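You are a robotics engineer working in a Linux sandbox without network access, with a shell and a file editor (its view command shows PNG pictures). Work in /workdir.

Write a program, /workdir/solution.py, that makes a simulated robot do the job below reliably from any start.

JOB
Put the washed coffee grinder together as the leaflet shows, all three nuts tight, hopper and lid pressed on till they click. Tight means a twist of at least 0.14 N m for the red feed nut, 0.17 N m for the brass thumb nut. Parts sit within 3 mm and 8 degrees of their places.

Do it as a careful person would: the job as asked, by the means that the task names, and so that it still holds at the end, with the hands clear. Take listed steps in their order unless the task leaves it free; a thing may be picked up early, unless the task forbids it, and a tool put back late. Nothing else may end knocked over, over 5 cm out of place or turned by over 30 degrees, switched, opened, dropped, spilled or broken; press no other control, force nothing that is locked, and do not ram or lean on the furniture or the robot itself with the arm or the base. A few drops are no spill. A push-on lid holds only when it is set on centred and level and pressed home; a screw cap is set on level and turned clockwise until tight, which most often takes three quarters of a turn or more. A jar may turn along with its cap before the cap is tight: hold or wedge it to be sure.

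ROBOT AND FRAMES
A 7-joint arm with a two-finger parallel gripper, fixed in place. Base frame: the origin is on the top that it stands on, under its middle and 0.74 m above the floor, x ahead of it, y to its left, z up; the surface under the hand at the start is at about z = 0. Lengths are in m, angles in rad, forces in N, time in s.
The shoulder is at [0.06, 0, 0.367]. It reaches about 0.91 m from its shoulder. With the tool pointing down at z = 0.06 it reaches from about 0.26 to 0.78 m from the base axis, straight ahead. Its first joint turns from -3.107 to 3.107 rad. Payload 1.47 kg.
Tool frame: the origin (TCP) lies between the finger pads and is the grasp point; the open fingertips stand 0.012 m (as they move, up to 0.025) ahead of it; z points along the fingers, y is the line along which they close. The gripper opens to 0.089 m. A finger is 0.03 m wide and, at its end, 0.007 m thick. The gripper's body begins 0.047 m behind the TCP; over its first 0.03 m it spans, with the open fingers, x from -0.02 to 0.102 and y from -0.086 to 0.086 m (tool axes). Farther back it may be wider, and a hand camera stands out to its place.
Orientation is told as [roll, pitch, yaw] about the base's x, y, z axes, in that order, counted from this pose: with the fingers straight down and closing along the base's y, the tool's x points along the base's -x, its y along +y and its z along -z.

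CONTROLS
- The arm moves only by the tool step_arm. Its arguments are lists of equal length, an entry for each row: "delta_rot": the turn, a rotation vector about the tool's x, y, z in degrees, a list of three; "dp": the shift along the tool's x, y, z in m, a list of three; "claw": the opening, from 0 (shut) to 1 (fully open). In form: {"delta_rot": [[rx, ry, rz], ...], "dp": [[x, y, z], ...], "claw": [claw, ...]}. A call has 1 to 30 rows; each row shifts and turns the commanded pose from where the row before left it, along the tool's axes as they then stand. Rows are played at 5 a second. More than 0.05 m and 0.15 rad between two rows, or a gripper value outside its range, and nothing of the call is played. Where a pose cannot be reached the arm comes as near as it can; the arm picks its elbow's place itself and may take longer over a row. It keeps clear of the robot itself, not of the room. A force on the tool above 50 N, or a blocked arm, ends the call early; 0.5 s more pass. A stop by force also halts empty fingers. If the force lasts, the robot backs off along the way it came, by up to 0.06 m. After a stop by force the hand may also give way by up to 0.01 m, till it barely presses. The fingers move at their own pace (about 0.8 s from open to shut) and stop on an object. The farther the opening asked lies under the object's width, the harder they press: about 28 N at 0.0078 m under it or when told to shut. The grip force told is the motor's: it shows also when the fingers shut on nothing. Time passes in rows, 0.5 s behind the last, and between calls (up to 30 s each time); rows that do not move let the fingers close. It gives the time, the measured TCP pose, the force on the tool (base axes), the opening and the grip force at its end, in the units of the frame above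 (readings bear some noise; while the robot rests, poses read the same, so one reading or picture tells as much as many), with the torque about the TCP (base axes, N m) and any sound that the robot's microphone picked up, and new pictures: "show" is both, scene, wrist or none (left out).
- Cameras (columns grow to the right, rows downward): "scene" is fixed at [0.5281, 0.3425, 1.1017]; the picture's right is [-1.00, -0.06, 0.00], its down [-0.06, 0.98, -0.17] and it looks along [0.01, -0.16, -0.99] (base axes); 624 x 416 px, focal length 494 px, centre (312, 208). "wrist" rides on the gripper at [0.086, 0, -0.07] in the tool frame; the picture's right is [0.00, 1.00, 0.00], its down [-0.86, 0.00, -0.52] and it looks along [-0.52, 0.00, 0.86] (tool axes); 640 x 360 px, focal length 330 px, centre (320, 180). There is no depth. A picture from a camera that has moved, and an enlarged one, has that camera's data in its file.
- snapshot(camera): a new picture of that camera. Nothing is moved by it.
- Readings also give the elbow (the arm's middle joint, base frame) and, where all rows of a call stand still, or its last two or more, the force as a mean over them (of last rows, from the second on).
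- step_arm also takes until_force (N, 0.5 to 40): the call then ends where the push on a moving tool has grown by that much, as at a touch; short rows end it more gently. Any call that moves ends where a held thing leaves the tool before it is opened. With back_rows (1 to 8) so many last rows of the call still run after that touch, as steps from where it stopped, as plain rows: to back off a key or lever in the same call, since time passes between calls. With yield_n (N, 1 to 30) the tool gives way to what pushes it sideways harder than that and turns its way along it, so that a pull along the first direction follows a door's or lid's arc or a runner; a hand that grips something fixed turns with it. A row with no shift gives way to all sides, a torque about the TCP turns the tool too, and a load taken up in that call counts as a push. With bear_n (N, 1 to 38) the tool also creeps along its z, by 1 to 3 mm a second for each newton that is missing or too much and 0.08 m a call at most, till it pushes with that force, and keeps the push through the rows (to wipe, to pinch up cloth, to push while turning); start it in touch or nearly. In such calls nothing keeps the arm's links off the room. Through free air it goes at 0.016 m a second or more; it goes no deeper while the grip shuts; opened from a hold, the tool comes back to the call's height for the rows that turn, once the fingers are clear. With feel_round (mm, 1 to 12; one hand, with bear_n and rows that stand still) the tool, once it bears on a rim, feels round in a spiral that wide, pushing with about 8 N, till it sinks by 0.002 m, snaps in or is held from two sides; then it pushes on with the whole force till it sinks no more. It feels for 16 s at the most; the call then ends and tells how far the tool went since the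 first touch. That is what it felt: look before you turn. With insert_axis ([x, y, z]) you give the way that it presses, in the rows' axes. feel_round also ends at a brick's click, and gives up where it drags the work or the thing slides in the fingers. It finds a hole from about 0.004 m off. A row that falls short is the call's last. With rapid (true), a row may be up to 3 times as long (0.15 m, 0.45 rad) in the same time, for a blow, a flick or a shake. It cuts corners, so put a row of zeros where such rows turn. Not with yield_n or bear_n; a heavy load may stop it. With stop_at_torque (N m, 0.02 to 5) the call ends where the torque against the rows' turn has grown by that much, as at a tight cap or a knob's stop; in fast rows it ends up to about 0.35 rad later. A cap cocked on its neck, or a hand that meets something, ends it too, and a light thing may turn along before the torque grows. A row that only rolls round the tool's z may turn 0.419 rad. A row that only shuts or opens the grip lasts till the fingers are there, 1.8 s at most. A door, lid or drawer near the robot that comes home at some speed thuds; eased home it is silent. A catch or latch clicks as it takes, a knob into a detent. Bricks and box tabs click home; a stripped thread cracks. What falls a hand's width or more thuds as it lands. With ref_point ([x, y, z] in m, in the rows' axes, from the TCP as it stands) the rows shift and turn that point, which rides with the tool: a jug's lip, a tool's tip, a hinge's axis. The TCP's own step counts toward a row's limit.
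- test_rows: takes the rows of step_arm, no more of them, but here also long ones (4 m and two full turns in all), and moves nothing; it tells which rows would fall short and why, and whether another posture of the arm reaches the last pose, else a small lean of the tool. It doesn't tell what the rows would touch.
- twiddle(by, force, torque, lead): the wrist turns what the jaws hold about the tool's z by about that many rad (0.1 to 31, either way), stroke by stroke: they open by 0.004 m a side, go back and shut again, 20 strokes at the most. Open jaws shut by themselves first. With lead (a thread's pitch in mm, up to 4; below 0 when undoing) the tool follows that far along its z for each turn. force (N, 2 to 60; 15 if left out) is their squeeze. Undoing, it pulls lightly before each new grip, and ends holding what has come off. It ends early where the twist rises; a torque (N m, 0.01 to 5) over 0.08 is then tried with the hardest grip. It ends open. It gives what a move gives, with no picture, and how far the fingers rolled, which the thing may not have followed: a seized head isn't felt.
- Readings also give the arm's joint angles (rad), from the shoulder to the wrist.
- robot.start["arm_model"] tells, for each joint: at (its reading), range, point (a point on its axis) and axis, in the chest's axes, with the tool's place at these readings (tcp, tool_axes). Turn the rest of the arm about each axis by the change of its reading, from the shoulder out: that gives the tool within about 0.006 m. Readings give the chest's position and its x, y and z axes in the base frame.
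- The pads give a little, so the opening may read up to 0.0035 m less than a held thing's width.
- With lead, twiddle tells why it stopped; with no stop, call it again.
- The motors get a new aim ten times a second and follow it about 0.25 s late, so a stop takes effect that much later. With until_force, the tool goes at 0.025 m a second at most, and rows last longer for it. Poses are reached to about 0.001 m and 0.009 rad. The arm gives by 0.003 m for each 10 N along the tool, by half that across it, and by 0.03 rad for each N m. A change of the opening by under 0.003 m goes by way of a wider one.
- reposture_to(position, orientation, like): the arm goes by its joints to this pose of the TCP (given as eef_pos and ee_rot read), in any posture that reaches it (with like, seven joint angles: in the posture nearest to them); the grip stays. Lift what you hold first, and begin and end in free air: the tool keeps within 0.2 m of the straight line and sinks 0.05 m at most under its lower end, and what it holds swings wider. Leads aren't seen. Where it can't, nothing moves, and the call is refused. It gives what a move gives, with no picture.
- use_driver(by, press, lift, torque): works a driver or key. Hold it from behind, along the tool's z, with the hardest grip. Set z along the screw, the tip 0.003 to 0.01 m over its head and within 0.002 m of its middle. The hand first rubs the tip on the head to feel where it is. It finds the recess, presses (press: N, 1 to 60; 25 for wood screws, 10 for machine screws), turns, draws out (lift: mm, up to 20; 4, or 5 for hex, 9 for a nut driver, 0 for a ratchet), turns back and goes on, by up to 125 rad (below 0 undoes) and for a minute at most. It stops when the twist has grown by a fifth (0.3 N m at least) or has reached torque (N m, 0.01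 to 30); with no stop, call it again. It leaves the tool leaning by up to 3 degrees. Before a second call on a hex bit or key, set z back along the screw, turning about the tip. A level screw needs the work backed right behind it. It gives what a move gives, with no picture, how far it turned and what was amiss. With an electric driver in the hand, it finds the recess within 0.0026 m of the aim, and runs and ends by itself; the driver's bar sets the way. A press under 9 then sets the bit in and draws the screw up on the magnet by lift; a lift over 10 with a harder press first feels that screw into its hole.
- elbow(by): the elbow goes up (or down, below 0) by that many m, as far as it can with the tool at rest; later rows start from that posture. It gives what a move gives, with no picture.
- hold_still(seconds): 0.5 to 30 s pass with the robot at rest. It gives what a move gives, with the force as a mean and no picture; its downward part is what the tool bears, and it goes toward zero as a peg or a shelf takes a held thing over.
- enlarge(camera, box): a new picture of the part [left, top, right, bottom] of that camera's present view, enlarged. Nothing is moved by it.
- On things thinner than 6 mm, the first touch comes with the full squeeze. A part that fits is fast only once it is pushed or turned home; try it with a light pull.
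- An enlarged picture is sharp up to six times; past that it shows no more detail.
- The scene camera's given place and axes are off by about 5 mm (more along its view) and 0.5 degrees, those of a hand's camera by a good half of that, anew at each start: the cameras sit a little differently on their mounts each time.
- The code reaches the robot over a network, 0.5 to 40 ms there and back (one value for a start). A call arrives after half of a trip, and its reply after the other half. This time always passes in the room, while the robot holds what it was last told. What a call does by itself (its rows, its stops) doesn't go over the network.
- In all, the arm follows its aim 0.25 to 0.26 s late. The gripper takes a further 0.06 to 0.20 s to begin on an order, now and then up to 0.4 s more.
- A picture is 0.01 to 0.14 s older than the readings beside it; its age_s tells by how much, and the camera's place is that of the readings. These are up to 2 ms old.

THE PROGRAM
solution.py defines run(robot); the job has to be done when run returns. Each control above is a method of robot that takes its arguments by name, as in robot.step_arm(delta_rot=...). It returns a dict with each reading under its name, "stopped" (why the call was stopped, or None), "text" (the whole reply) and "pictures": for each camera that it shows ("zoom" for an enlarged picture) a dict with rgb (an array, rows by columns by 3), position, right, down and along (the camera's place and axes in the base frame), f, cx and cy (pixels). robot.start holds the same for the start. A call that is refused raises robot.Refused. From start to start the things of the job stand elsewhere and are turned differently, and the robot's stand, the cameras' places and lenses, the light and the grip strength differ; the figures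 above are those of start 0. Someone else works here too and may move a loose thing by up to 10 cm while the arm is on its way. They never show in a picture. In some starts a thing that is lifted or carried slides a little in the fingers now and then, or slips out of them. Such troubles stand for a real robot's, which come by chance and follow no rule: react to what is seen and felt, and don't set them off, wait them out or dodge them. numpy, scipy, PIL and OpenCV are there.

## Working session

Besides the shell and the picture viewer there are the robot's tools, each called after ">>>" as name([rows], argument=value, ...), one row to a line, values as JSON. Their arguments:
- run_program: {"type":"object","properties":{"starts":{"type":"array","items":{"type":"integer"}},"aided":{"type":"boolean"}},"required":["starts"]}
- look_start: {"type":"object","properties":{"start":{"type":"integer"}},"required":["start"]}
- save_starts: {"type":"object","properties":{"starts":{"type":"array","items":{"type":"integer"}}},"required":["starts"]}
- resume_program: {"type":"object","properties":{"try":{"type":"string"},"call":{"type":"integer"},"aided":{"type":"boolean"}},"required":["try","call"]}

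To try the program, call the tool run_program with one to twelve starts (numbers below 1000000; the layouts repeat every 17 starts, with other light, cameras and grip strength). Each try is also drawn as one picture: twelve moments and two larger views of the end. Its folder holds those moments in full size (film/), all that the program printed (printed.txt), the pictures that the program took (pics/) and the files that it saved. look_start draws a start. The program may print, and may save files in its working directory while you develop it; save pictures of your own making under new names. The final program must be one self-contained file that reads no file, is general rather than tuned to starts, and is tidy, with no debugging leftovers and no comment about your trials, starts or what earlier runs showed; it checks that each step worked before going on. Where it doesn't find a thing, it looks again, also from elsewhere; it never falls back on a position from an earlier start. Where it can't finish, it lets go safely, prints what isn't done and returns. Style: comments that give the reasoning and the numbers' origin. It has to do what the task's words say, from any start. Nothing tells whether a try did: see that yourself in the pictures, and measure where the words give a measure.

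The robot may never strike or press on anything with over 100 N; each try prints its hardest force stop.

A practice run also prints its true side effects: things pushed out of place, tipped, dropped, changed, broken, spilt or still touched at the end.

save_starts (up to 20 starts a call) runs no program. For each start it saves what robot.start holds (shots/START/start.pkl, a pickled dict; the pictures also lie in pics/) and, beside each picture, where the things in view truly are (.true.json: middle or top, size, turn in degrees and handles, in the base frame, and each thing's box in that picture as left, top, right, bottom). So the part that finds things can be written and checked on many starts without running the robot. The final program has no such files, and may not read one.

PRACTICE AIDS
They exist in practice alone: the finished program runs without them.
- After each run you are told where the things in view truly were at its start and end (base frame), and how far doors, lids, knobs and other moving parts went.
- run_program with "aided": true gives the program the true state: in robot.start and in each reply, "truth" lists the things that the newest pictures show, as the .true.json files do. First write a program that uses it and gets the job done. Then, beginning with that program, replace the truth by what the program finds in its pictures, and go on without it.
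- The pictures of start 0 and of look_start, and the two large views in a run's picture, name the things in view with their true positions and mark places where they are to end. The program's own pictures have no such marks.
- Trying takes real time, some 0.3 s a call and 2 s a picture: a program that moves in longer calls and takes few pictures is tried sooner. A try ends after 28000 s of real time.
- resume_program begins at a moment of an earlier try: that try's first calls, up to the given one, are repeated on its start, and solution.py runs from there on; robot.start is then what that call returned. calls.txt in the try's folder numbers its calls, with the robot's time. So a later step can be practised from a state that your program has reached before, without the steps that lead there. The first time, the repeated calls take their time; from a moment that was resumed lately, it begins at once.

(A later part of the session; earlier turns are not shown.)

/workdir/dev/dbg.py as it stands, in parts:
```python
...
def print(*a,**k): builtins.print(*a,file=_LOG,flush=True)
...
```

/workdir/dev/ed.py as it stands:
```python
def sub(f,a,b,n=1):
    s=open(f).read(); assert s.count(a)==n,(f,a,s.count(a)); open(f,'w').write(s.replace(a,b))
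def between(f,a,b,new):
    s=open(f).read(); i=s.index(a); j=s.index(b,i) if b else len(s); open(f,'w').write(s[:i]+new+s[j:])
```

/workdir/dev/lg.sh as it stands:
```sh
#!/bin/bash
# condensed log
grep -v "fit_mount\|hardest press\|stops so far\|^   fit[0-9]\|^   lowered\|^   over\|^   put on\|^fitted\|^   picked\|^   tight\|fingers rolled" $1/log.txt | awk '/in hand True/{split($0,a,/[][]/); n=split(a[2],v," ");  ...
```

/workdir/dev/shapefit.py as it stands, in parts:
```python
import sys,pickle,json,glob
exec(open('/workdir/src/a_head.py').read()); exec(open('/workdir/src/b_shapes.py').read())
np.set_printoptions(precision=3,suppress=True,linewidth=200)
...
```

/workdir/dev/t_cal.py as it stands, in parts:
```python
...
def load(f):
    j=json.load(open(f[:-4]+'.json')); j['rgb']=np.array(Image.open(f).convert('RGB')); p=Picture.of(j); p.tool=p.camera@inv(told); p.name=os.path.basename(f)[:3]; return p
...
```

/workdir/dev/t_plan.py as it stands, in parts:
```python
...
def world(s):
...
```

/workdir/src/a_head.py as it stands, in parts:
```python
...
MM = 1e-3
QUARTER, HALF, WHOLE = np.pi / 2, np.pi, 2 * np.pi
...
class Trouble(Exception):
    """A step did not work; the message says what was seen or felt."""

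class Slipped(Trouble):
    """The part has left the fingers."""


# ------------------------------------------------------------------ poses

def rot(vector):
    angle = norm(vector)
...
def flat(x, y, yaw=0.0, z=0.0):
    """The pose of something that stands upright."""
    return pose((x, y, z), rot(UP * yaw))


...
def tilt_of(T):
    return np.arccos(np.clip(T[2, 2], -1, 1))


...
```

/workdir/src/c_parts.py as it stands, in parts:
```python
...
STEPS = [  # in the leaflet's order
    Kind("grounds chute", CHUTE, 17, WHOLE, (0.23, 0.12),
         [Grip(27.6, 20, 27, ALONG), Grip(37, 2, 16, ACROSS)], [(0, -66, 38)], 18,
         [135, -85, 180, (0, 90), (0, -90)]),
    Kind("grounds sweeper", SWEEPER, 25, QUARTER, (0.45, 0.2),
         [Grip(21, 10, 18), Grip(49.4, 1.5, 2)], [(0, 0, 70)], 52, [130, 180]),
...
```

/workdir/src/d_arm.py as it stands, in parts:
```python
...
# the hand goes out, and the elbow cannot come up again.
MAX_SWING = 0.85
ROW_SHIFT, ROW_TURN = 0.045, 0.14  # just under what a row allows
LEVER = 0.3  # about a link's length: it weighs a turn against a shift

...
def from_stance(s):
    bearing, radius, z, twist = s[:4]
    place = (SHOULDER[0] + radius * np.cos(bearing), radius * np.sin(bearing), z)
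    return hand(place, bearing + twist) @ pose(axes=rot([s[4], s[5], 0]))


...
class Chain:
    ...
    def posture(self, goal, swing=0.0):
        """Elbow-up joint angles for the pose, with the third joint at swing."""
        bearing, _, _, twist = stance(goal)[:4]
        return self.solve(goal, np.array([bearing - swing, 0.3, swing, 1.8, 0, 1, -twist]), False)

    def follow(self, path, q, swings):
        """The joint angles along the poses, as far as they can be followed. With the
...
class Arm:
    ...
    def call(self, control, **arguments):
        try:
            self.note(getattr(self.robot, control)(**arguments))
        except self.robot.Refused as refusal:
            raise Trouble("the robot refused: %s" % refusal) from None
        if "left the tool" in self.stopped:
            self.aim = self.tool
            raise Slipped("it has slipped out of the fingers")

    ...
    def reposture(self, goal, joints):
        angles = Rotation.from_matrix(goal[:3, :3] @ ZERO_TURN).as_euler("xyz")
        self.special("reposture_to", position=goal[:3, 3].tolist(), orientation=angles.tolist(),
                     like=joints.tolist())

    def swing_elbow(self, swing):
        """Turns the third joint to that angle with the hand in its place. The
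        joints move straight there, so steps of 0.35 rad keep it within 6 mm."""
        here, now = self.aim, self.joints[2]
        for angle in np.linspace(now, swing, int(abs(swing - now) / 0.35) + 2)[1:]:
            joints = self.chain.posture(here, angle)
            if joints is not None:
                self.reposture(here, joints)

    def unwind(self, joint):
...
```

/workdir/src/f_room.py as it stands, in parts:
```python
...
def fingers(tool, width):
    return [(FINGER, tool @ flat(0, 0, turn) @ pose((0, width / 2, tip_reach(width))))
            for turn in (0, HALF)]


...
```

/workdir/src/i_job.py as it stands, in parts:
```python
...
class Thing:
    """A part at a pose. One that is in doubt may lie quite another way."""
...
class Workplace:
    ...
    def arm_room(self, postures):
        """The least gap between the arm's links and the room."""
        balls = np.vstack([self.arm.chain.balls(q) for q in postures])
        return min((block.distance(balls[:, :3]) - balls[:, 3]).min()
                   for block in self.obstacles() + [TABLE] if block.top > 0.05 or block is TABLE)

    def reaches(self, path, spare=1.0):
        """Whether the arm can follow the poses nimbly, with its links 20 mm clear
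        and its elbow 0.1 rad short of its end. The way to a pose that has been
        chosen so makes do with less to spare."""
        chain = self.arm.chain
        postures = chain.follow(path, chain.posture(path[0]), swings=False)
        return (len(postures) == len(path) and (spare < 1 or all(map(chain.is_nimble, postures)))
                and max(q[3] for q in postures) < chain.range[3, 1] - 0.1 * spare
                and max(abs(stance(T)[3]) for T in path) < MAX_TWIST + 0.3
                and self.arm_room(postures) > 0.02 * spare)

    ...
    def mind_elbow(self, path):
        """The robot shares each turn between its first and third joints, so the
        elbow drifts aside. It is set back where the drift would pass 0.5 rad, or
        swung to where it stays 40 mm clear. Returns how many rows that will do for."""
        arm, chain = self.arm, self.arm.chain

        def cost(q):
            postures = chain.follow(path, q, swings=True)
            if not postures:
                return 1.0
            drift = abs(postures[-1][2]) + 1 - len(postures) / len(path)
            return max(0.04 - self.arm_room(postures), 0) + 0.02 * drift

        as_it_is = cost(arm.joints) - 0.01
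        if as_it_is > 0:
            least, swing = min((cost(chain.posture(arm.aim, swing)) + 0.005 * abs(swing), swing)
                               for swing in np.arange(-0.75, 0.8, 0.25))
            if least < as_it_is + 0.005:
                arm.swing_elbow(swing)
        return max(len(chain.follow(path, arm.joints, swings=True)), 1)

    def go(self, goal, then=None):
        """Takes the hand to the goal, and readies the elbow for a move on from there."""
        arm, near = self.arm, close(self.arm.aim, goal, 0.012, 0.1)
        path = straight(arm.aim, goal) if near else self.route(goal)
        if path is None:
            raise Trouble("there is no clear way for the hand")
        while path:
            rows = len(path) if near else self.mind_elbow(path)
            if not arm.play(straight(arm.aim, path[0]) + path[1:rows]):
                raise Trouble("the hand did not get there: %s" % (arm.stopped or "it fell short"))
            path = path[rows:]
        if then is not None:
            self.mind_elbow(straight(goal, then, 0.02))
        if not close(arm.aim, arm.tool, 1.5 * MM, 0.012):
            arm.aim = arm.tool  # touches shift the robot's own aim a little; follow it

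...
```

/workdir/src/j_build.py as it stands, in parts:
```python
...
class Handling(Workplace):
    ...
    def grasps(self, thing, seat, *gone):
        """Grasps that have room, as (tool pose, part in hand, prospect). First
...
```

```bash
cd /workdir; export OMP_NUM_THREADS=1; cat dev/common.py | head -40; cat dev/x_swing.py | head -40; cat > /tmp/a.py <<'E'
exec(open('/workdir/dev/t_plan.py').read().split("if __name__")[0])
j=world(7); c=j.arm.chain
np.set_printoptions(precision=2,suppress=True,linewidth=200)
print(c.range.T)
for r,z,tw,lean in [(0.249,.275,-.8,.3),(0.3,.345,0,.6),(0.3,.345,.3,.6),(.31,.37,0,0),(.2,.03,0,0),(.2,.12,0,0),(.25,.03,0,0),(.25,.12,0,0),(.25,.2,0,0),(.25,.3,0,0),(.2,.03,0,-.3),(.3,.03,0,.6),(.3,.15,0,.6),(.35,.2,0,.6),(.35,.2,0,.9),(.35,.25,0,.3)]:
    T=from_stance([-.7,r,z,tw,0,lean]); print(r,z,tw,lean,c.posture(T),c.posture(T,-.5),j.reaches([T]))
E
python3 /tmp/a.py
```

```text
import sys,pickle,json,glob,time,os
for f in ('a_head','b_shapes','c_parts','d_arm','e_sight','g_scan'): exec(open(f'/workdir/src/{f}.py').read())
from PIL import Image
np.set_printoptions(precision=3,suppress=True,linewidth=200,legacy="1.25")
def mosaic(s):
    L=pickle.load(open(f'/workdir/runs/008_start{s}/log.pkl','rb'))
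    whole=pickle.load(open(f'/workdir/shots/{s}/start.pkl','rb'))['pictures']['scene']
    m=[p['rgb'].astype('f4') for p in L['mosaic']]
    for k in range(9):
        j,i=divmod(k,3); ref=cv2.resize(whole['rgb'],(1872,1248))[416*j:416*j+416,624*i:624*i+624]
        m[k]=m[k]*np.median((ref+1.)/(m[k]+1))
    rgb=np.clip(np.vstack([np.hstack(m[i:i+3]) for i in (0,3,6)]),0,255).astype('u1')
    P=Picture.of(whole); return Picture(rgb,P.camera,P.f*3,(P.centre+.5)*3-.5),[Picture.of(w[2]) for w in L['wrist']]
def truth(s):
    T=json.load(open(f'/workdir/shots/{s}/pics/000_scene.true.json'))['things']
    ex={1:[('grounds chute',.209,.013,16),('brass thumb nut',.3,.02,147),('leaflet',.392,-.691,134)],7:[('spacer sleeve',.235,.06,4)],10:[('leaflet',.352,-.614,138)],11:[('leaflet',.455,-.656,136)],13:[('leaflet',.469,-.637,141)]}
    return [(t['name'],t['centre'][0],t['centre'][1],t['yaw']) for t in T]+ex.get(s,[])
def tile(ims,cols,out='/tmp/a.png',size=None):
    H=max(i.shape[0] for i in ims);W=max(i.shape[1] for i in ims)
    ims=[np.pad(i,((0,H-i.shape[0]),(0,W-i.shape[1]),(0,0))) for i in ims]
    while len(ims)%cols: ims.append(ims[0]*0)
    im=np.vstack([np.hstack(ims[i:i+cols]) for i in range(0,len(ims),cols)])
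    if size: k=size/im.shape[1]; im=cv2.resize(im,None,fx=k,fy=k,interpolation=cv2.INTER_AREA)
    Image.fromarray(im).save(out)
def draw(pic,things,scale=1,gamma=0.75):
    im=cv2.resize(pic.rgb,None,fx=scale,fy=scale,interpolation=cv2.INTER_CUBIC); im=(255*(im/255.)**gamma).astype('u1')
    for shape,T,*bl in things:
        _,uv,_=pic.trace(T,unblocked_edges(shape,T,pic.eye,bl[0] if bl else []))
        for u in (uv+.5)*scale-.5: cv2.circle(im,(int(u[0]*16),int(u[1]*16)),12,(0,255,0),-1,cv2.LINE_AA,4)
    return im
STARTS=(1,2,3,4,7,8,10,11,12,13,14,16)
def shot(path):
    d=json.load(open(path+'.json')); d['rgb']=np.array(Image.open(path+'.png').convert('RGB')); return Picture.of(d)

def run(robot):
    j=Assembly(robot); a=j.arm; j.unfold(); np.set_printoptions(precision=2,suppress=True)
    b=stance(a.aim)[0]
    for r,z,tw,lean in ((.445,.238,0,0),(.445,.238,2,0),(.42,.19,1,0),(.36,.2,0,0),(.33,.3,0,.3),(.45,.35,0,.3)):
        a.play(arc(a.aim,from_stance([b,r,z,tw,0,lean])))
        print('pose',r,z,tw,lean,a.joints)
        for s in (-.3,-.6,-.3,0,.3,.6,.3,0):
            q=a.chain.posture(a.aim,s); q2=a.chain.solve(a.aim,np.r_[a.joints[:2],s,a.joints[3:]],False)
            if q is None: print('  none',s); continue
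            t=a.reply['time_s']; here=a.aim; a.reposture(here,q)
            print('  ',s,'like',q[:4],'other',None if q2 is None else q2[:3],'got',a.joints[:4],'%.1fs'%(a.reply['time_s']-t),'%.1f'%(1e3*norm((a.tool-here)[:3,3])))
[[-3.05 -2.02 -3.05 -0.05 -3.05 -1.66 -3.05]
 [ 3.05  2.06  3.05  3.16  3.05  3.11  3.05]]
0.249 0.275 -0.8 0.3 [-0.5  -0.98  0.    2.98 -0.3   0.99  1.14] [ 0.05 -1.08 -0.5   2.93 -0.77  1.25  1.54] True
0.3 0.345 0 0.6 [-0.7  -1.19  0.    3.04  0.    0.7  -0.  ] [-0.19 -1.3  -0.5   2.99 -0.79  0.91  0.55] True
0.3 0.345 0.3 0.6 [-0.83 -1.14  0.    3.    0.35  0.76 -0.62] [-0.37 -1.25 -0.5   2.99 -0.44  0.78 -0.06] True
0.31 0.37 0 0 [-0.7  -0.58  0.    2.44  0.    1.28 -0.  ] [-0.06 -0.68 -0.5   2.43 -0.31  1.34  0.31] True
0.2 0.03 0 0 [-0.7   0.33  0.    3.09  0.   -0.28 -0.  ] [-0.37  0.38 -0.5   3.06 -0.63 -0.31  0.47] False
0.2 0.12 0 0 None None False
0.25 0.03 0 0 [-0.7   0.33  0.    2.95  0.   -0.14 -0.  ] [ 0.15  0.44 -0.5   2.76  1.61  0.21 -1.23] True
0.25 0.12 0 0 [-0.7  -0.22  0.    3.02 -0.    0.34 -0.  ] [-0.31 -0.24 -0.5   3.02 -0.33  0.35  0.22] True
0.25 0.2 0 0 [-0.7  -0.59  0.    2.97  0.    0.77 -0.  ] [-0.28 -0.65 -0.5   2.95 -0.41  0.82  0.3 ] True
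0.25 0.3 0 0 [-0.7  -0.79  0.    2.77  0.    1.17 -0.  ] [-0.12 -0.9  -0.5   2.75 -0.41  1.26  0.39] True
0.2 0.03 0 -0.3 [-0.7   0.29  0.    2.89 -0.    0.27  0.  ] [ 0.01  0.36 -0.5   2.84  0.72  0.36 -0.51] True
0.3 0.03 0 0.6 [-0.7   0.94  0.    2.93 -0.   -1.33 -0.  ] [-0.07  1.08 -0.5   2.92 -0.16 -1.37  0.58] True
0.3 0.15 0 0.6 None [-0.31 -0.21 -0.5   2.86 -2.94  0.13  2.8 ] False
0.35 0.2 0 0.6 None [-0.42 -0.22 -0.5   2.72 -2.47 -0.04  2.24] False
0.35 0.2 0 0.9 None None False
0.35 0.25 0 0.3 [-0.7  -0.5   0.    2.85  0.    0.49 -0.  ] [-0.27 -0.55 -0.5   2.83 -0.48  0.54  0.34] True
```

```bash
cd /workdir; sed -n 305,345p runs/037_start7/calls.txt | cut -c1-200; dev/lg.sh runs/037_start2 200 | tail -50
```

```text
305 517.7 s step_arm
306 519.0 s step_arm
307 521.1 s test_rows
308 523.9 s step_arm
309 525.0 s hold_still
310 525.0 s snapshot
311 526.2 s snapshot
312 526.6 s enlarge
313 526.6 s enlarge
314 526.7 s enlarge
315 526.8 s enlarge
316 526.9 s enlarge
317 526.9 s enlarge
318 527.0 s enlarge
319 527.1 s enlarge
320 530.7 s test_rows
321 534.8 s step_arm
322 535.8 s hold_still
323 535.9 s enlarge
324 536.5 s test_rows
325 543.0 s step_arm
326 544.7 s test_rows
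327 545.1 s test_rows
328 545.3 s test_rows
329 545.6 s test_rows
330 545.9 s test_rows
331 546.6 s test_rows
332 546.9 s test_rows
333 547.1 s test_rows
334 547.4 s test_rows
335 547.6 s test_rows
336 548.0 s test_rows
337 548.3 s test_rows
338 548.7 s test_rows
339 549.1 s test_rows
340 549.5 s test_rows
341 550.2 s test_rows
342 552.0 s test_rows
343 552.3 s test_rows
344 552.5 s test_rows
345 552.8 s test_rows
   swung to 0.00: -0.01 room 157 err [ 0.15 -0.17  0.32]
   in hand True moved [-0.95 -0.02  0.47] r[-0.    0.53  0.  ]
   set down tilt 90 t638 wall 528 #373 p [ 163.7 -286.8  121.5] err [-1.3  2.   0.4] w 29.6 F [-0.1  0.7  1.4] tw -1.5 lean -0.2 q7 1.0
   swung to 0.75: 0.43 room 99 err [0.7 0.1 0.4]
   swung to -0.25: -0.22 room 146 err [-0.09 -0.36  0.55]
   swung to 0.75: 0.46 room 144 err [0.1 0.1 0.2]
   in hand False moved [0. 0. 0.] r[0. 0. 0.]
   swung to 0.25: 0.08 room 134 err [ 0.2   0.11 -0.26]
   set down tilt 90 t706 wall 584 #414 p [ 154.5 -295.1  119.6] err [ 0.4 -0.4 -0.7] w 29.6 F [0.  0.1 0.1] tw 2.2 lean -0.0 q7 -2.2
   swung to -0.25: -0.24 room 149 err [ 0.42  0.31 -0.09]
   swung to 0.75: 0.42 room 143 err [ 0.2 -0.2  0.1]
   set down tilt 90 t758 wall 615 #446 p [ 157.8 -295.   118. ] err [-0.7  0.6 -0.3] w 29.8 F [-0.2 -0.1  0. ] tw 0.0 lean 0.0 q7 0.0
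   swung to 0.50: 0.02 room 127 err [ 0.2 -0.4 -0.2]
   swung to -0.25: -0.24 room 153 err [0.33 0.08 0.39]
   swung to 0.75: 0.37 room 144 err [0.12 0.02 0.19]
   swung to 0.25: -0.05 room 132 err [ 0.19 -0.29 -0.37]
   set down tilt 90 t822 wall 661 #485 p [ 154.1 -291.4  116.8] err [-1.  -1.5 -1.5] w 29.4 F [ 0.5  0.2 -0.1] tw 1.5 lean 0.0 q7 -1.5
   swung to 0.25: 0.19 room 131 err [-0.2 -0.1  0.1]
   swung to -0.25: -0.23 room 143 err [0.44 0.22 0.3 ]
spacer sleeve: no grip on it will do for fitting it
   recover t841 wall 676 #500 p [ 167.3 -283.9  120.8] err [-0.2  0.3  0.1] w 29.4 F [-0.6 -0.1 -0.2] tw -1.5 lean 0.3 q7 2.3
   set down tilt 26 t871 wall 706 #518 p [ 467.4 -142.8  121.6] err [-1.9  1.4 -0.1] w 30.4 F [-0.6  0.  -0.3] tw -2.2 lean 1.2 q7 2.9
   swung to 0.75: 0.82 room 237 err [-0.19  0.17 -0.9 ]
   swung to -0.25: 0.21 room 102 err [ 0.15  0.12 -0.4 ]
   swung to 0.00: 0.01 room 194 err [-0.36  0.27 -0.22]
spacer sleeve: the robot refused: it found no way there; nothing moved
   recover t1015 wall 917 #655 p [ 102.4 -301.9  363.4] err [0.2 0.  0. ] w 23.4 F [0.2 0.  0.4] tw 0.0 lean 0.3 q7 0.4
   swung to 0.50: 0.50 room 216 err [ 0.  -0.3 -0.4]
   swung to -0.75: -0.72 room 230 err [ 0.4 -0.1  0.2]
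spacer sleeve: the robot refused: it found no way there; nothing moved
   recover t1096 wall 1049 #749 p [ 101.8 -300.2  364.8] err [ 0.07 -0.38  0.75] w 23.4 F [-0.1  0.1  0. ] tw 0.0 lean 0.3 q7 0.4
   swung to 0.50: 0.50 room 217 err [0.1 0.  0.2]
   swung to -0.75: -0.77 room 226 err [-0.2 -0.3  0.4]
   OFF #832 [3.28 5.13 2.85] 0.006 F [-0.49  0.13  0.  ] [-0.81 -1.03 -0.46  2.7  -0.52  1.15  0.46]
spacer sleeve: the robot refused: it found no way there; nothing moved
   recover t1176 wall 1174 #844 p [ 101.3 -300.9  362.7] err [0.1 0.1 0.1] w 23.4 F [0.3 0.6 0.1] tw 0.0 lean 0.3 q7 0.4
spacer sleeve: the robot refused: it found no way there; nothing moved
   recover t1176 wall 1175 #846 p [ 101.3 -300.9  362.7] err [0.1 0.1 0.1] w 23.4 F [0.3 0.6 0.1] tw 0.0 lean 0.3 q7 0.4
spacer sleeve: the robot refused: it found no way there; nothing moved
   recover t1176 wall 1176 #848 p [ 101.3 -300.9  362.7] err [0.1 0.1 0.1] w 23.4 F [0.3 0.6 0.1] tw 0.0 lean 0.3 q7 0.4
spacer sleeve: the robot refused: it found no way there; nothing moved
   recover t1176 wall 1177 #850 p [ 101.3 -300.9  362.7] err [0.1 0.1 0.1] w 23.4 F [0.3 0.6 0.1] tw 0.0 lean 0.3 q7 0.4
spacer sleeve: the robot refused: it found no way there; nothing moved
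   recover t1176 wall 1177 #852 p [ 101.3 -300.9  362.7] err [0.1 0.1 0.1] w 23.4 F [0.3 0.6 0.1] tw 0.0 lean 0.3 q7 0.4
spacer sleeve: the robot refused: it found no way there; nothing moved
   recover t1176 wall 1178 #854 p [ 101.3 -300.9  362.7] err [0.1 0.1 0.1] w 23.4 F [0.3 0.6 0.1] tw 0.0 lean 0.3 q7 0.4
spacer sleeve: the robot refused: it found no way there; nothing moved
stopped: the spacer sleeve would not go on
while leaving: the robot refused: it found no way there; nothing moved
not done: spacer sleeve, burr carrier, ring burr, throat plate, brass thumb nut, brass thumb nut, orange scale ring, bean hopper, grinder lid
```

```bash
cd /workdir; for d in runs/037_start*; do echo "== $d"; grep -h "^DROP\|^[a-z].*: \|search \[" $d/log.txt | grep -v "^fitted" | cut -c1-170 | uniq | head -30; done
```

```text
== runs/037_start1
grounds chute: it has slipped out of the fingers
DROP 1 spacer sleeve [2.73 0.6 ] {'[-200.    7.    9.] tilt 90', '[ 122. -183.   10.] tilt 0'}
spacer sleeve: it is not to be seen on its seat
DROP 2 spacer sleeve [-3.19 11.36] {'[-200.    7.    9.] tilt 90', '[-67. -11.  80.] tilt 0'}
spacer sleeve: it is not to be seen on its seat
spacer sleeve: it sticks 20 mm short of its place
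spacer sleeve: it sticks 19 mm short of its place
spacer sleeve: the fingers no longer hold it
spacer sleeve: it sticks 19 mm short of its place
stopped: the spacer sleeve would not go on
not done: spacer sleeve, spacer sleeve, burr carrier, ring burr, throat plate, brass thumb nut, brass thumb nut, orange scale ring, bean hopper, grinder lid
== runs/037_start10
DROP 1 throat plate [4.48 8.98] {'[-11.   0. 147.] tilt 0'}
throat plate: it is not to be seen on its seat
   search ['0.34 [-10.   1. 143.] t1', '0.33 [-11.   1. 143.] t2', '0.33 [-11.   0. 142.] t1', '0.29 [-11.   1. 143.] t3']
throat plate: the hand cannot get at it
   search ['0.30 [-11.   1. 143.] t2', '0.26 [ -9.  44. 112.] t90', '0.23 [-11.   1. 141.] t10', '0.23 [ -6.  56. 135.] t90']
throat plate: the hand cannot get at it
   search ['0.32 [-10.   0. 143.] t0', '0.30 [-11.   0. 142.] t1', '0.30 [-11.   0. 143.] t1', '0.29 [-10.   0. 143.] t0']
throat plate: the hand cannot get at it
   search ['0.35 [-11.   1. 143.] t1', '0.31 [-11.   1. 143.] t2', '0.30 [-11.   0. 143.] t2', '0.27 [-11.   1. 143.] t3']
throat plate: the hand cannot get at it
   search ['0.36 [-11.   0. 143.] t1', '0.36 [-11.   0. 143.] t1', '0.34 [-11.   0. 142.] t1', '0.33 [-11.   1. 142.] t1']
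DROP 2 throat plate [-2.56  0.73] {'[  1.  -3. 137.] tilt 12'}
throat plate: it is not to be seen on its seat
   search ['0.29 [  2.  -1. 132.] t13', '0.28 [ -5.  45. 127.] t90', '0.26 [  0.  44. 116.] t91', '0.25 [  1.  -1. 131.] t14']
DROP 3 brass thumb nut [3.66 3.1 ] {'[-343.  -80.    8.] tilt 180', '[ -68. -173.    8.] tilt 0'}
brass thumb nut: it is not to be seen on its seat
DROP 4 brass thumb nut [11.16  2.67] {'[-137.   85.   13.] tilt 90', '[-343.  -79.    8.] tilt 180'}
brass thumb nut: it is not to be seen on its seat
brass thumb nut: the fingers met something on the way down
brass thumb nut: it does not get tight on its seat
brass thumb nut: the fingers met something on the way down
brass thumb nut: it does not get tight on its seat
brass thumb nut: the fingers met something on the way down
stopped: the brass thumb nut would not go on
not done: brass thumb nut, orange scale ring, bean hopper, grinder lid
== runs/037_start12
DROP 1 grounds chute [80.31 19.74] {'[21. 93. 12.] tilt 135'}
grounds chute: dropped
grounds chute: the hand cannot get at it
stopped: the grounds chute would not go on
not done: grounds chute, grounds sweeper, cone burr, red feed nut, spacer sleeve, spacer sleeve, burr carrier, ring burr, throat plate, brass thumb nut, brass thumb nut, 
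== runs/037_start2
DROP 1 spacer sleeve [2.79 5.57] {'[ 305. -131.   10.] tilt 0', '[ -7. 188.   9.] tilt 90'}
spacer sleeve: it is not to be seen on its seat
DROP 2 spacer sleeve [-9. -1.] {'[-34. 483.   9.] tilt 90', '[ -8. 188.   9.] tilt 90'}
spacer sleeve: it is not to be seen on its seat
spacer sleeve: no grip on it will do for fitting it
spacer sleeve: the robot refused: it found no way there; nothing moved
stopped: the spacer sleeve would not go on
while leaving: the robot refused: it found no way there; nothing moved
not done: spacer sleeve, burr carrier, ring burr, throat plate, brass thumb nut, brass thumb nut, orange scale ring, bean hopper, grinder lid
== runs/037_start4
spacer sleeve: it sticks 64 mm short of its place
DROP 1 throat plate [16.32 -7.64] {'[ -42. -175.   24.] tilt 114'}
throat plate: it is not to be seen on its seat
throat plate: the hand cannot get at it
stopped: the throat plate would not go on
not done: throat plate, brass thumb nut, brass thumb nut, orange scale ring, bean hopper, grinder lid
== runs/037_start5
grounds chute: the fingers no longer hold it
DROP 1 cone burr [ 21.44 -49.24] {'[-49.  22.  79.] tilt 0'}
cone burr: dropped
   search ['0.58 [-49.  23.  77.] t1', '0.57 [-49.  24.  78.] t1', '0.57 [-49.  23.  78.] t2', '0.57 [-49.  23.  78.] t1']
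DROP 2 cone burr [-0.56  2.49] {'[  0.  -0. 114.] tilt 4'}
cone burr: it is not to be seen on its seat
   search ['0.24 [  0.  -0. 106.] t177', '0.23 [  0.  -0. 112.] t5', '0.23 [  0.  -0. 113.] t6', '0.22 [ -0.  -1. 113.] t3']
cone burr: the hand cannot get at it
   search ['0.23 [  0.   0. 105.] t175', '0.22 [  0.  -1. 113.] t6', '0.22 [ -0.  -1. 114.] t4', '0.22 [ -1.  -1. 105.] t162']
cone burr: the hand did not get there: stopped in row 26: the arm was blocked (forearm on something outside); the commanded pose is now the measured one
DROP 3 red feed nut [ -5.78 -12.59] {'[-14. 154.  10.] tilt 0'}
red feed nut: it is not to be seen on its seat
red feed nut: the hand cannot get at it
stopped: the red feed nut would not go on
not done: red feed nut, spacer sleeve, spacer sleeve, burr carrier, ring burr, throat plate, brass thumb nut, brass thumb nut, orange scale ring, bean hopper, grinder lid
== runs/037_start7
grounds sweeper: it sticks 34 mm short of its place
spacer sleeve: it has slipped out of the fingers
spacer sleeve: the robot refused: it found no way there; nothing moved
stopped: the spacer sleeve would not go on
while leaving: the robot refused: it found no way there; nothing moved
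not done: spacer sleeve, spacer sleeve, burr carrier, ring burr, throat plate, brass thumb nut, brass thumb nut, orange scale ring, bean hopper, grinder lid
== runs/037_start8
DROP 1 grounds chute [-79.44 -59.8 ] {'[161. 125.  12.] tilt 135'}
grounds chute: dropped
grounds chute: the fingers no longer hold it
grounds chute: the fingers did not close on it
DROP 2 grounds chute [-86.93  20.62] {'[199. 135.  14.] tilt 90'}
grounds chute: dropped
grounds chute: the hand cannot get at it
stopped: the grounds chute would not go on
not done: grounds chute, grounds sweeper, cone burr, red feed nut, spacer sleeve, spacer sleeve, burr carrier, ring burr, throat plate, brass thumb nut, brass thumb nut, 
```

```bash
cd /workdir; ls runs/037_start4 | grep -v "^fit\|^mask" ; ls runs/037_start4/pics | tail -4; cat dev/t_regrasp.py; grep -n "examine" runs/037_start4/log.txt | head; python3 -c "
import pickle
d=pickle.load(open('runs/037_start4/drop01.pkl','rb')); print(d['truth'][:1])"
```

```text
calls.txt
drop01.pkl
film
film.png
log.txt
pics
printed.txt
solution.py
723_zoom.json
723_zoom.png
728_zoom.json
728_zoom.png
import sys; _argv=sys.argv[1:]; __name__='lib'
exec(open('/workdir/dev/t_plan.py').read())
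rng=np.random.default_rng(0)
for s in map(int,_argv):
    j=world(s); out=[]; t0=time.time()
    for kind in STEPS:
        for seat in kind.seats:
            ts=[t for t in j.loose if t.kind is kind]
            if ts: j.loose.remove(ts[0])
            for dz in (0.002,kind.entry*.7):
                t=Thing(kind,j.base@seat@pose((*rng.normal(0,.0004,2),dz),rot(np.r_[rng.normal(0,.012,2),0]))); j.loose.append(t)
                r=next(j.grasps(t,seat),None); j.loose.remove(t)
                if r is None or r[2]>=0: out.append('%s %s+%.0f'%('FAIL' if r is None else 'relay',kind.name.split()[-1],dz*1e3))
            j.fitted.append(Thing(kind,seat))
    print(s,'%.0fs'%(time.time()-t0),', '.join(out),flush=True)
176:   fit84 examine share 0.83 delta [-0.7   1.41  0.31] r[9.01 0.12 2.42] tilt 114
179:   fit85 examine share 0.82 delta [ 0.69 -2.5   0.06] r[ 8.96  0.47 -2.51] tilt 114
182:   fit86 examine share 0.82 delta [ 0.58 -2.42  0.18] r[ 8.99  0.47 -2.53] tilt 114
185:   fit87 examine share 0.79 delta [ 0.49 -2.61  0.42] r[ 8.96  0.52 -2.62] tilt 114
188:   fit88 examine share 0.83 delta [-0.02 -1.59 -0.  ] r[ 9.03  0.5  -2.2 ] tilt 114
192:   fit89 examine share 0.83 delta [ 0.36 -1.33  0.21] r[ 9.1   0.58 -2.6 ] tilt 114
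195:   fit90 examine share 0.77 delta [ 0.67 -2.04  0.54] r[ 8.93  0.58 -2.63] tilt 114
198:   fit91 examine share 0.80 delta [ 0.1  -2.02  0.37] r[ 8.91  0.51 -2.19] tilt 114
[{'name': 'throat plate', 'centre': [0.517, -0.092, 0.024], 'size': [0.144, 0.057, 0.022], 'yaw': 94.0, 'tilt': 114, 'foot_top_z': [-0.017, 0.066]}]
```

```bash
cd /workdir; export OMP_NUM_THREADS=1; cat > dev/t_open.py <<'E'
import sys; _argv=sys.argv[1:]; __name__='lib'
exec(open('/workdir/dev/t_plan.py').read())
j=world(4); j.loose=[]; print(j.base[:2,3])
for kind in STEPS:
    if _argv and kind.name not in _argv: continue
    for rest in kind.rests[1:]:
        out=[]
        for yaw in np.arange(0,WHOLE-.01,WHOLE/8):
            t=Thing(kind,flat(.53,-.02,yaw)@rest); j.loose=[t]
            r=next(j.grasps(t,kind.seats[0]),None)
            out.append('  --' if r is None else '%4.0f'%np.degrees(r[2]))
        print('%-18s tilt %3.0f'%(kind.name,np.degrees(tilt_of(rest))),''.join(out),flush=True)
E
time python3 dev/t_open.py
```

```text
[ 0.338 -0.092]
grounds chute      tilt 135    0   0   0   0   0   0 138   0
grounds chute      tilt  85    0   0   0   0   0   0   0   0
grounds chute      tilt 180   86  86  92  86  86  86  86  86
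grounds chute      tilt  90    0   0   0   0  92   0   0   0
grounds chute      tilt  90   92   0   0   0   0   0   0   0
grounds sweeper    tilt 130    0   0   0   0   0   0   0   0
grounds sweeper    tilt 180  132 132 132 132 132 132 132 132
cone burr          tilt 118    0   0   0   0   0   0 120   0
cone burr          tilt 180  120 120 120 120 120 120 120 120
cone burr          tilt  90    0   0   0   0   0   0   0   0
red feed nut       tilt  90    0   0   0   0   0   0   0   0
spacer sleeve      tilt  90    0   0   0   0   0   0   0   0
burr carrier       tilt 149    0   0   0   0   0   0   0   0
burr carrier       tilt 180    0   0   0   0   0   0   0   0
burr carrier       tilt  90   --  --  --  --  --  --  --  --
ring burr          tilt 180   92  92  92  92  92  92  92  92
ring burr          tilt  90    0   0   0   0   0   0   0   0
throat plate       tilt 180    0   0   0   0   0   0   0   0
throat plate       tilt 114   --  --  --  --  --  --  --  --
brass thumb nut    tilt 180   92  92  92  92  92  92  92  92
brass thumb nut    tilt  90    0   0   0   0   0   0  52   0
brass thumb nut    tilt  51    0   0   0   0   0   0   0   0
orange scale ring  tilt  90    0   0   0   0   0   0   0   0
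bean hopper        tilt  73    0   0   0   0   0   0   0   0
bean hopper        tilt  90    0   0   0   0   0   0   0   0
bean hopper        tilt 180   74  74  86  74  74  74  86  74
grinder lid        tilt 145    0   0   0   0   0   0   0   0
grinder lid        tilt 180    0   0   0   0   0   0   0   0
real	2m52.351s
user	2m50.889s
sys	0m1.432s
```

```bash
cd /workdir; grep -n -A42 "^DROP 4" runs/037_start10/log.txt | cut -c1-190
```

```text
267:DROP 4 brass thumb nut [11.16  2.67] {'[-137.   85.   13.] tilt 90', '[-343.  -79.    8.] tilt 180'}
268-   fit118 see_on_seat share 0.13 delta [ 0.   -0.04  3.54] r[-0.01  0.02  0.  ] 
269-   fit119 see_on_seat share 0.24 delta [ 0.61 -0.81 -0.11] r[0.35 0.2  0.  ] 
270-   fit120 fit_base share 0.82 delta [ 0.    0.05 -0.  ] r[ 0.   -0.   -0.01] 
271-   fit121 fit_base share 0.74 delta [-0.03  0.01 -0.  ] r[ 0.   -0.   -0.01] 
272-   base now [ 334.68 -260.71   -0.  ] r[   0.     -0.   -114.74]
273-   fit122 see_on_seat share 0.31 delta [ 0.23 -0.22  7.98] r[ 0.09 -0.07  0.  ] 
274-   fit123 see_on_seat share 0.23 delta [ 0.75 -0.8   1.75] r[0.15 0.44 0.  ] 
275-brass thumb nut: it is not to be seen on its seat
276-   recover t2046 wall 2040 #1536 p [ 370.5 -192.9  238. ] err [-0.55  0.65 -0.05] w 30.9 F [ 1.1 -0.9 -0.8] tw 1.5 lean 0.0 q7 -1.3
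277-   fit124 examine share 0.91 delta [-0.53 -0.24 -0.18] r[-0.17  0.1   0.21] tilt 90
278-   swung to 0.25: 0.21 room 180 err [ 0.29 -0.18  0.14]
279-   picked brass thumb nut t2085 wall 2061 #1561 p [ 468.9 -172.5  121.6] err [ 0.27  0.18 -0.93] w 23.9 F [-0.5  0.1 -0.3] tw -1.9 lean 0.1 q7 2.0
280-   fit125 fit_in_hand share 0.90 delta [-0.11  0.01  0.14] r[ 0.   -0.09 -0.  ] 
281-   in hand True moved [-0.26  0.03  0.23] r[ 0.   -0.29  0.  ]
282-   set down tilt 28 t2099 wall 2070 #1568 p [ 514.4 -175.3  119.6] err [-0.3  0.6 -0.4] w 37.4 F [-0.3  0.5 -0.9] tw -1.5 lean 1.2 q7 2.6
283-   fit126 examine share 0.92 delta [-1.31  1.36 -3.99] r[-27.43   5.28  13.48] tilt 0
284-   fit127 measure share 0.95 delta [-0.03 -0.17 -0.  ] r[-0. -0. -0.] 
285-   fit128 measure share 0.93 delta [ 0.04  0.   -0.  ] r[-0. -0. -0.] 
286-   fit129 fit_in_hand share 0.97 delta [-0.03  0.01  0.03] r[-0.07  0.02  0.  ] 
287-   picked brass thumb nut t2131 wall 2087 #1592 p [ 510.7 -180.7  120.7] err [-0.88  0.98 -0.19] w 24.5 F [-0.2  0.2  0. ] tw 0.0 lean -0.0 q7 0.1
288-   fit130 fit_base share 0.90 delta [-0.05 -0.14 -0.  ] r[-0.   -0.   -0.01] 
289-   fit131 fit_in_hand share 0.92 delta [-0.07  0.    0.07] r[-0.02 -0.   -0.  ] 
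290-   in hand True moved [-0.18  0.01  0.17] r[-0.05  0.03  0.  ]
291-   over t2142 [-59.93  -0.28 138.98] r[-0.04  0.21 15.06] F [ 0.1  0.9 -0.5]
292-   lowered t2144 [-60.2   -0.17 129.28] r[ 0.05  0.02 14.95] F [ 0.3 -0.4 -0.6]
293-   fit132 see_on_seat share 0.96 delta [-0.05  0.39  7.25] r[-0.36  0.19  0.  ] 
294-   put on t2147 wall 2101 #1608 p [ 359.1 -207.1  186.3] err [-0.07  0.27 -0.7 ] w 30.1 F [ 0.2  1.  -0.6] tw -1.4 lean -0.0 q7 1.4
295-     > t2219.5 z 154.1 w 37.7  {'fingers rolled': 18.151, 'strokes': 7}
296-     > t2278.8 z 150.7 w 37.4  {'fingers rolled': 15.708, 'strokes': 6}
297-     > t2312.2 z 148.7 w 37.4 the twist at the wrist rose to the torque asked for {'fingers rolled': 4.084, 'strokes': 4}
298-   fit133 see_on_seat share 0.95 delta [-0.27  0.04 -0.25] r[-0.04 -0.4   0.  ] 
299-   tight t2315 wall 2276 #1625 p [ 359.3 -206.4  194.7] err [ 0.   -0.3   0.45] w 37.4 F [ 0.3  0.9 -0.4] tw -0.1 lean 0.0 q7 0.2
300-fitted: brass thumb nut
301-   swung to -0.75: -0.67 room 212 err [-0.01  0.16 -0.17]
302-   fit134 examine share 0.91 delta [-0.94 -2.13 -4.45] r[-0.06  0.06 -3.95] tilt 0
303-   fit135 measure share 0.78 delta [ 1.23  0.03 -0.  ] r[-0.  0. -0.] 
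304-   fit136 measure share 0.78 delta [10.23  9.03 -0.  ] r[-0.  0. -0.] 
305-   fit137 measure share 0.65 delta [-0.   -0.01 -0.  ] r[ 0.  0. -0.] 
306-   fit138 fit_in_hand share 0.65 delta [ 0.02 -0.06  0.04] r[ 0.06  0.07 -0.  ] 
307-   picked brass thumb nut t2359 wall 2305 #1665 p [407.4  85.7 122.9] err [0.43 1.5  2.01] w 24.3 F [-0.5  0.  -0.2] tw -0.0 lean -0.0 q7 0.1
308-   fit139 fit_base share 0.48 delta [ 0.11  0.2  -0.  ] r[-0.   -0.   -0.03] 
309-   fit140 fit_in_hand share 0.77 delta [-0.07  0.    0.07] r[ 0.05 -0.09 -0.  ] 
```

```bash
cd /workdir; export OMP_NUM_THREADS=1; cp -r src /tmp/src_before_037fix; cat dev/t_kin.py; cat > /tmp/e.py <<'E'
exec(open('/workdir/dev/ed.py').read())
import os; os.chdir('/workdir/src')
sub('a_head.py','''class Slipped(Trouble):
    """The part has left the fingers."""
''','''class Slipped(Trouble):
    """The part has left the fingers."""


class Refusal(Trouble):
    """The robot would not do as asked, and nothing has moved."""
''')
sub('d_arm.py','''raise Trouble("the robot refused: %s" % refusal) from None''','''raise Refusal("the robot refused: %s" % refusal) from None''')
sub('d_arm.py','''        """Turns the third joint to that angle with the hand in its place. The
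        joints move straight there, so steps of 0.35 rad keep it within 6 mm."""
        here, now = self.aim, self.joints[2]
        for angle in np.linspace(now, swing, int(abs(swing - now) / 0.35) + 2)[1:]:
            joints = self.chain.posture(here, angle)
            if joints is not None:
                self.reposture(here, joints)
''','''        """Turns the third joint towards that angle with the hand in its place. The
        joints move straight there, so steps of 0.35 rad keep it within 6 mm."""
        here, now = self.aim, self.joints[2]
        with contextlib.suppress(Refusal):
            for angle in np.linspace(now, swing, int(abs(swing - now) / 0.35) + 2)[1:]:
                joints = self.chain.posture(here, angle)
                if joints is None or np.abs(joints - self.joints).max() > 1.2:
                    return  # the wrist would have to flip over
                self.reposture(here, joints)
''')
sub('i_job.py','''        """Whether the arm can follow the poses nimbly, with its links 20 mm clear
        and its elbow 0.1 rad short of its end. The way to a pose that has been
        chosen so makes do with less to spare."""''','''        """Whether the arm can follow the poses nimbly, with its links 20 mm clear,
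        its elbow 0.1 rad short of its end and its upper arm 0.2 rad short of where
        it is in its own way. The way to a pose chosen so makes do with less to spare."""''')
sub('i_job.py','''                and max(q[3] for q in postures) < chain.range[3, 1] - 0.1 * spare
''','''                and max(q[3] for q in postures) < chain.range[3, 1] - 0.1 * spare
                and min(q[1] for q in postures) > 0.2 * spare - MAX_RECLINE
''')
sub('d_arm.py','''MAX_SWING = 0.85
''','''MAX_SWING = 0.85
MAX_RECLINE = 0.92  # with the upper arm farther back, the forearm folds onto the shoulder
''')
sub('i_job.py','''        return max(len(chain.follow(path, arm.joints, swings=True)), 1)
''','''        return self.safe_rows(path)

    def safe_rows(self, path):
        """How many of the rows the arm can take with its links sure to stay clear.
        Each row may leave the elbow another 8 mm from where it is expected."""
        now = self.arm_room([self.arm.joints])
        postures = self.arm.chain.follow(path, self.arm.joints, swings=True)
        for k, q in enumerate(postures):
            if self.arm_room([q]) < min(now, 4 * MM) + min(8 * MM * k, 0.12):
                return k
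        return len(postures) or int(now > 0.06)
''')
sub('i_job.py','''            rows = len(path) if near else self.mind_elbow(path)
''','''            rows = len(path) if near else self.mind_elbow(path)
            if not rows:
                raise Trouble("the arm has no room to go on")
''')
E
python3 /tmp/e.py; (timeout 550 python3 dev/t_kin.py 1 0 1 2 3 4 5 6 7 8 > /tmp/k1.txt 2>&1 &  timeout 550 python3 dev/t_kin.py 1 9 10 11 12 13 14 15 16 > /tmp/k2.txt 2>&1; wait); cat /tmp/k1.txt /tmp/k2.txt
```

```text
"""kinematic dry run: t_kin.py seed starts..."""
import sys; _argv=sys.argv[1:]; __name__='lib'
exec(open('/workdir/dev/t_plan.py').read()); exec(open('/workdir/src/k_fit.py').read())
VERB=os.environ.get('V')
def swivel(chain,q):
    F=chain.frames(q); el=apply(F[2],chain.points[3]); wr=apply(F[4],chain.points[5])
    w=wr-SHOULDER; w/=norm(w); u=el-SHOULDER; u-=w*(u@w); up=UP-w*w[2]
    return np.arctan2(np.cross(up,u)@w,up@u)
class Fake:
    class Refused(Exception): pass
    def __init__(s,start):
        s.start=start; s.chain=Chain(start); s.q=np.array(start['joint angles']); s.w=.089; s.trace=[]; s.n=0; s.rep=0
        s.T=pose(start['eef_pos'],Rotation.from_euler('xyz',start['ee_rot']).as_matrix()@ZERO_TURN)
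    def reply(s,**k):
        return dict(eef_pos=s.T[:3,3],ee_rot=Rotation.from_matrix(s.T[:3,:3]@ZERO_TURN).as_euler('xyz'),width=s.w,force=[0,0,0],wrist_torque=[0,0,0],**{'joint angles':s.q},**k)
    def hold_still(s,seconds): return s.reply()
    def test_rows(s,**k): return {}
    def step_arm(s,delta_rot,dp,claw,**k):
        s.n+=1
        for r,d,c in zip(delta_rot,dp,claw):
            T=s.T@pose(d,rot(np.radians(r))); q=s.chain.solve(T,s.q,True); s.w=c*.089
            if q is None: print('   SHORT',s.q[:4]) if s.q[3]>.6 else 0; return s.reply(stopped='short')
            if abs(q[2])>1 and s.rep: print("   BIG",s.q,q,stance(T),[f.function for f in __import__("inspect").stack()[2:7]])
            s.T,s.q=T,q; s.trace.append(q)
        return s.reply()
    def reposture_to(s,position,orientation,like):
        s.rep+=1; q=np.array(like)
        if s.rep>1 and abs(q[2]-s.q[2])*abs(np.sin(q[1]))<.012: q=s.q
        pass; s.trace+=list(np.linspace(s.q,q,5)[1:]) if s.rep>1 else []; s.q=q
        s.T=pose(position,Rotation.from_euler('xyz',orientation).as_matrix()@ZERO_TURN); return s.reply()
class Dry(Assembly):
    def take_in(s,*a,**k): pass
    def measure(s,t): return True
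    def holds(s,h): return True
    def see_in_hand(s): pass
    def fit_in_hand(s,*a): return s.held.pose,1
    def base_stayed(s): return True
    def see_on_seat(s,kind,place):
        if RNG.random()<.15: s.close_ups(apply(s.base@place,kind.shape.weight),.04)
        return s.base@place
    def guess_mount(s,p): pass
    def fit_mount(s,p,r): return 1
    def find_base(s):
        for _ in itertools.islice(s.viewpoints(s.base[:3,3]+.15*UP,.3),1): pass
    def fit_base(s,p,g,reach=0): return g,1
    def slide_on(s,place): s.arm.move(s.goal_for(place),step=.01); return RNG.random()>.25
    def tighten(s): s.go(hand(apply(s.base@s.fitted[-1].pose,(0,0,.06)),stance(s.base)[0]))
    def latch(s,shape): s.go(hand(apply(s.base,(0,0,.262)),stance(s.base)[0]))
    def examine(s,kind,T):
        s.close_ups(apply(T,kind.shape.weight),.06); t=Thing(kind,flat(*T[:2,3],yaw_of(T))); s.loose.append(t); return t
    def put_down(s,z,steady): s.arm.lower=lambda z_,**k:s.arm.move(at_height(s.arm.aim,z)); super().put_down(z,steady); del s.arm.lower
    def go(s,goal,**k):
        q0=s.arm.joints; r0=s.arm.robot.rep; super().go(goal,**k)
        if VERB: print('    go',stance(goal),q0[:4],'->',s.arm.joints[:4],'psi %.2f'%swivel(s.arm.chain,s.arm.joints),'rep',s.arm.robot.rep-r0)
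def dry(sn,seed):
    global RNG; RNG=np.random.default_rng(seed*100+sn)
    w=world(sn); r=Fake(w.arm.robot.start); j=Dry(r); j.eyes.hand_view=lambda *a:None; j.look_for=lambda k:1/0
    for k in ('loose','base','leaflet','table','lengthwise'): setattr(j,k,getattr(w,k))
    if seed:
        for t in j.loose: t.pose=t.pose@flat(*RNG.normal(0,.004,2),RNG.uniform(-3,3)*(t.kind.shape not in(CARRIER,PLATE)))
    t0=time.time(); j.unfold(); r.trace=[]; j.measure_mount(); out=[]; worst=(1,'')
    for kind in STEPS:
        for seat in kind.seats:
            if not any(t.kind is kind for t in j.loose): j.fitted.append(Thing(kind,seat)); out.append('missing '+kind.name); continue
            if VERB: print('  ',kind.name)
            k=len(r.trace)
            try: j.fit_part(kind,seat)
            except Trouble as t: out.append('FAIL %s'%t); j.held=None; j.fitted.append(Thing(kind,seat))
            last=j.fitted.pop()
            if r.trace[k:]: worst=min(worst,(j.arm_room(r.trace[k::2]) if kind.shape not in() else 1,kind.name))
            j.fitted.append(last)
    j.leave(); Q=np.array(r.trace); psi=np.array([swivel(r.chain,q) for q in Q[::2]])
    print(sn,seed,'q3max %.2f psimax %.2f q2min %.2f room %.0f(%s) rep %d calls %d %.0fs'%(abs(Q[:,2]).max(),abs(psi).max(),Q[:,1].min(),worst[0]*1e3,worst[1],r.rep,r.n,time.time()-t0),'; '.join(out),flush=True)
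for sn in map(int,_argv[1:]): dry(sn,int(_argv[0]))
0 1 q3max 0.82 psimax 0.54 q2min -0.73 room 73(grounds chute) rep 28 calls 197 24s 
1 1 q3max 0.54 psimax 0.42 q2min -0.58 room 68(spacer sleeve) rep 15 calls 217 25s 
2 1 q3max 0.75 psimax 0.33 q2min -0.58 room 49(grounds chute) rep 22 calls 216 25s 
3 1 q3max 0.55 psimax 0.45 q2min -0.58 room 87(grounds chute) rep 20 calls 202 25s 
4 1 q3max 0.85 psimax 0.66 q2min -0.85 room 46(red feed nut) rep 25 calls 202 18s 
5 1 q3max 0.75 psimax 0.46 q2min -0.61 room 75(spacer sleeve) rep 17 calls 201 26s 
6 1 q3max 0.75 psimax 0.41 q2min -0.59 room 80(orange scale ring) rep 20 calls 186 26s missing spacer sleeve
7 1 q3max 0.75 psimax 0.48 q2min -0.61 room 71(ring burr) rep 13 calls 200 25s 
8 1 q3max 0.77 psimax 0.45 q2min -0.61 room 81(cone burr) rep 19 calls 217 27s 
9 1 q3max 0.75 psimax 0.33 q2min -0.74 room 43(orange scale ring) rep 24 calls 217 23s 
   BIG [-1.577  1.105  0.953  1.894 -0.912  0.197 -0.381] [-1.67   1.163  1.045  1.946 -0.909  0.291 -0.536] [-0.539  0.613  0.131  0.805  0.     0.7  ] ['play', 'go', 'go', 'set_down', 'fetch']
   BIG [-1.67   1.163  1.045  1.946 -0.909  0.291 -0.536] [-1.67   1.163  1.045  1.946 -0.909  0.291 -0.536] [-0.539  0.613  0.131  0.805  0.     0.7  ] ['play', 'go', 'go', 'set_down', 'fetch']
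   BIG [-1.67   1.163  1.045  1.946 -0.909  0.291 -0.536] [-1.67   1.163  1.045  1.946 -0.909  0.291 -0.536] [-0.539  0.613  0.131  0.805  0.     0.7  ] ['play', 'go', 'go', 'set_down', 'fetch']
   BIG [-1.623  1.218  0.971  1.91  -0.943  0.237 -0.545] [-1.646  1.189  1.007  1.929 -0.927  0.263 -0.54 ] [-0.539  0.613  0.113  0.805  0.     0.7  ] ['play', 'move', 'put_down', 'put_down', 'set_down']
   BIG [-1.646  1.189  1.007  1.929 -0.927  0.263 -0.54 ] [-1.67   1.162  1.045  1.946 -0.908  0.291 -0.537] [-0.539  0.613  0.131  0.805  0.     0.7  ] ['play', 'move', 'put_down', 'put_down', 'set_down']
   BIG [-1.67   1.162  1.045  1.946 -0.908  0.291 -0.537] [-1.67   1.162  1.045  1.946 -0.908  0.291 -0.537] [-0.539  0.613  0.131  0.805  0.     0.7  ] ['play', 'go', 'go', 'approach', 'fetch']
   BIG [-1.67   1.162  1.045  1.946 -0.908  0.291 -0.537] [-1.67   1.162  1.045  1.946 -0.908  0.291 -0.537] [-0.539  0.613  0.131  0.805  0.     0.7  ] ['play', 'go', 'go', 'approach', 'fetch']
10 1 q3max 1.05 psimax 0.94 q2min -0.67 room 32(ring burr) rep 21 calls 216 30s 
11 1 q3max 0.83 psimax 0.68 q2min -0.58 room 59(grounds sweeper) rep 19 calls 218 31s 
12 1 q3max 0.62 psimax 0.30 q2min -0.70 room 71(orange scale ring) rep 15 calls 202 31s 
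13 1 q3max 0.59 psimax 0.50 q2min -0.58 room 71(spacer sleeve) rep 14 calls 224 39s 
14 1 q3max 0.60 psimax 0.45 q2min -0.69 room 106(ring burr) rep 13 calls 203 25s 
15 1 q3max 0.56 psimax 0.22 q2min -0.68 room 68(red feed nut) rep 9 calls 197 22s 
16 1 q3max 0.76 psimax 0.48 q2min -0.65 room 65(ring burr) rep 13 calls 205 24s 
```

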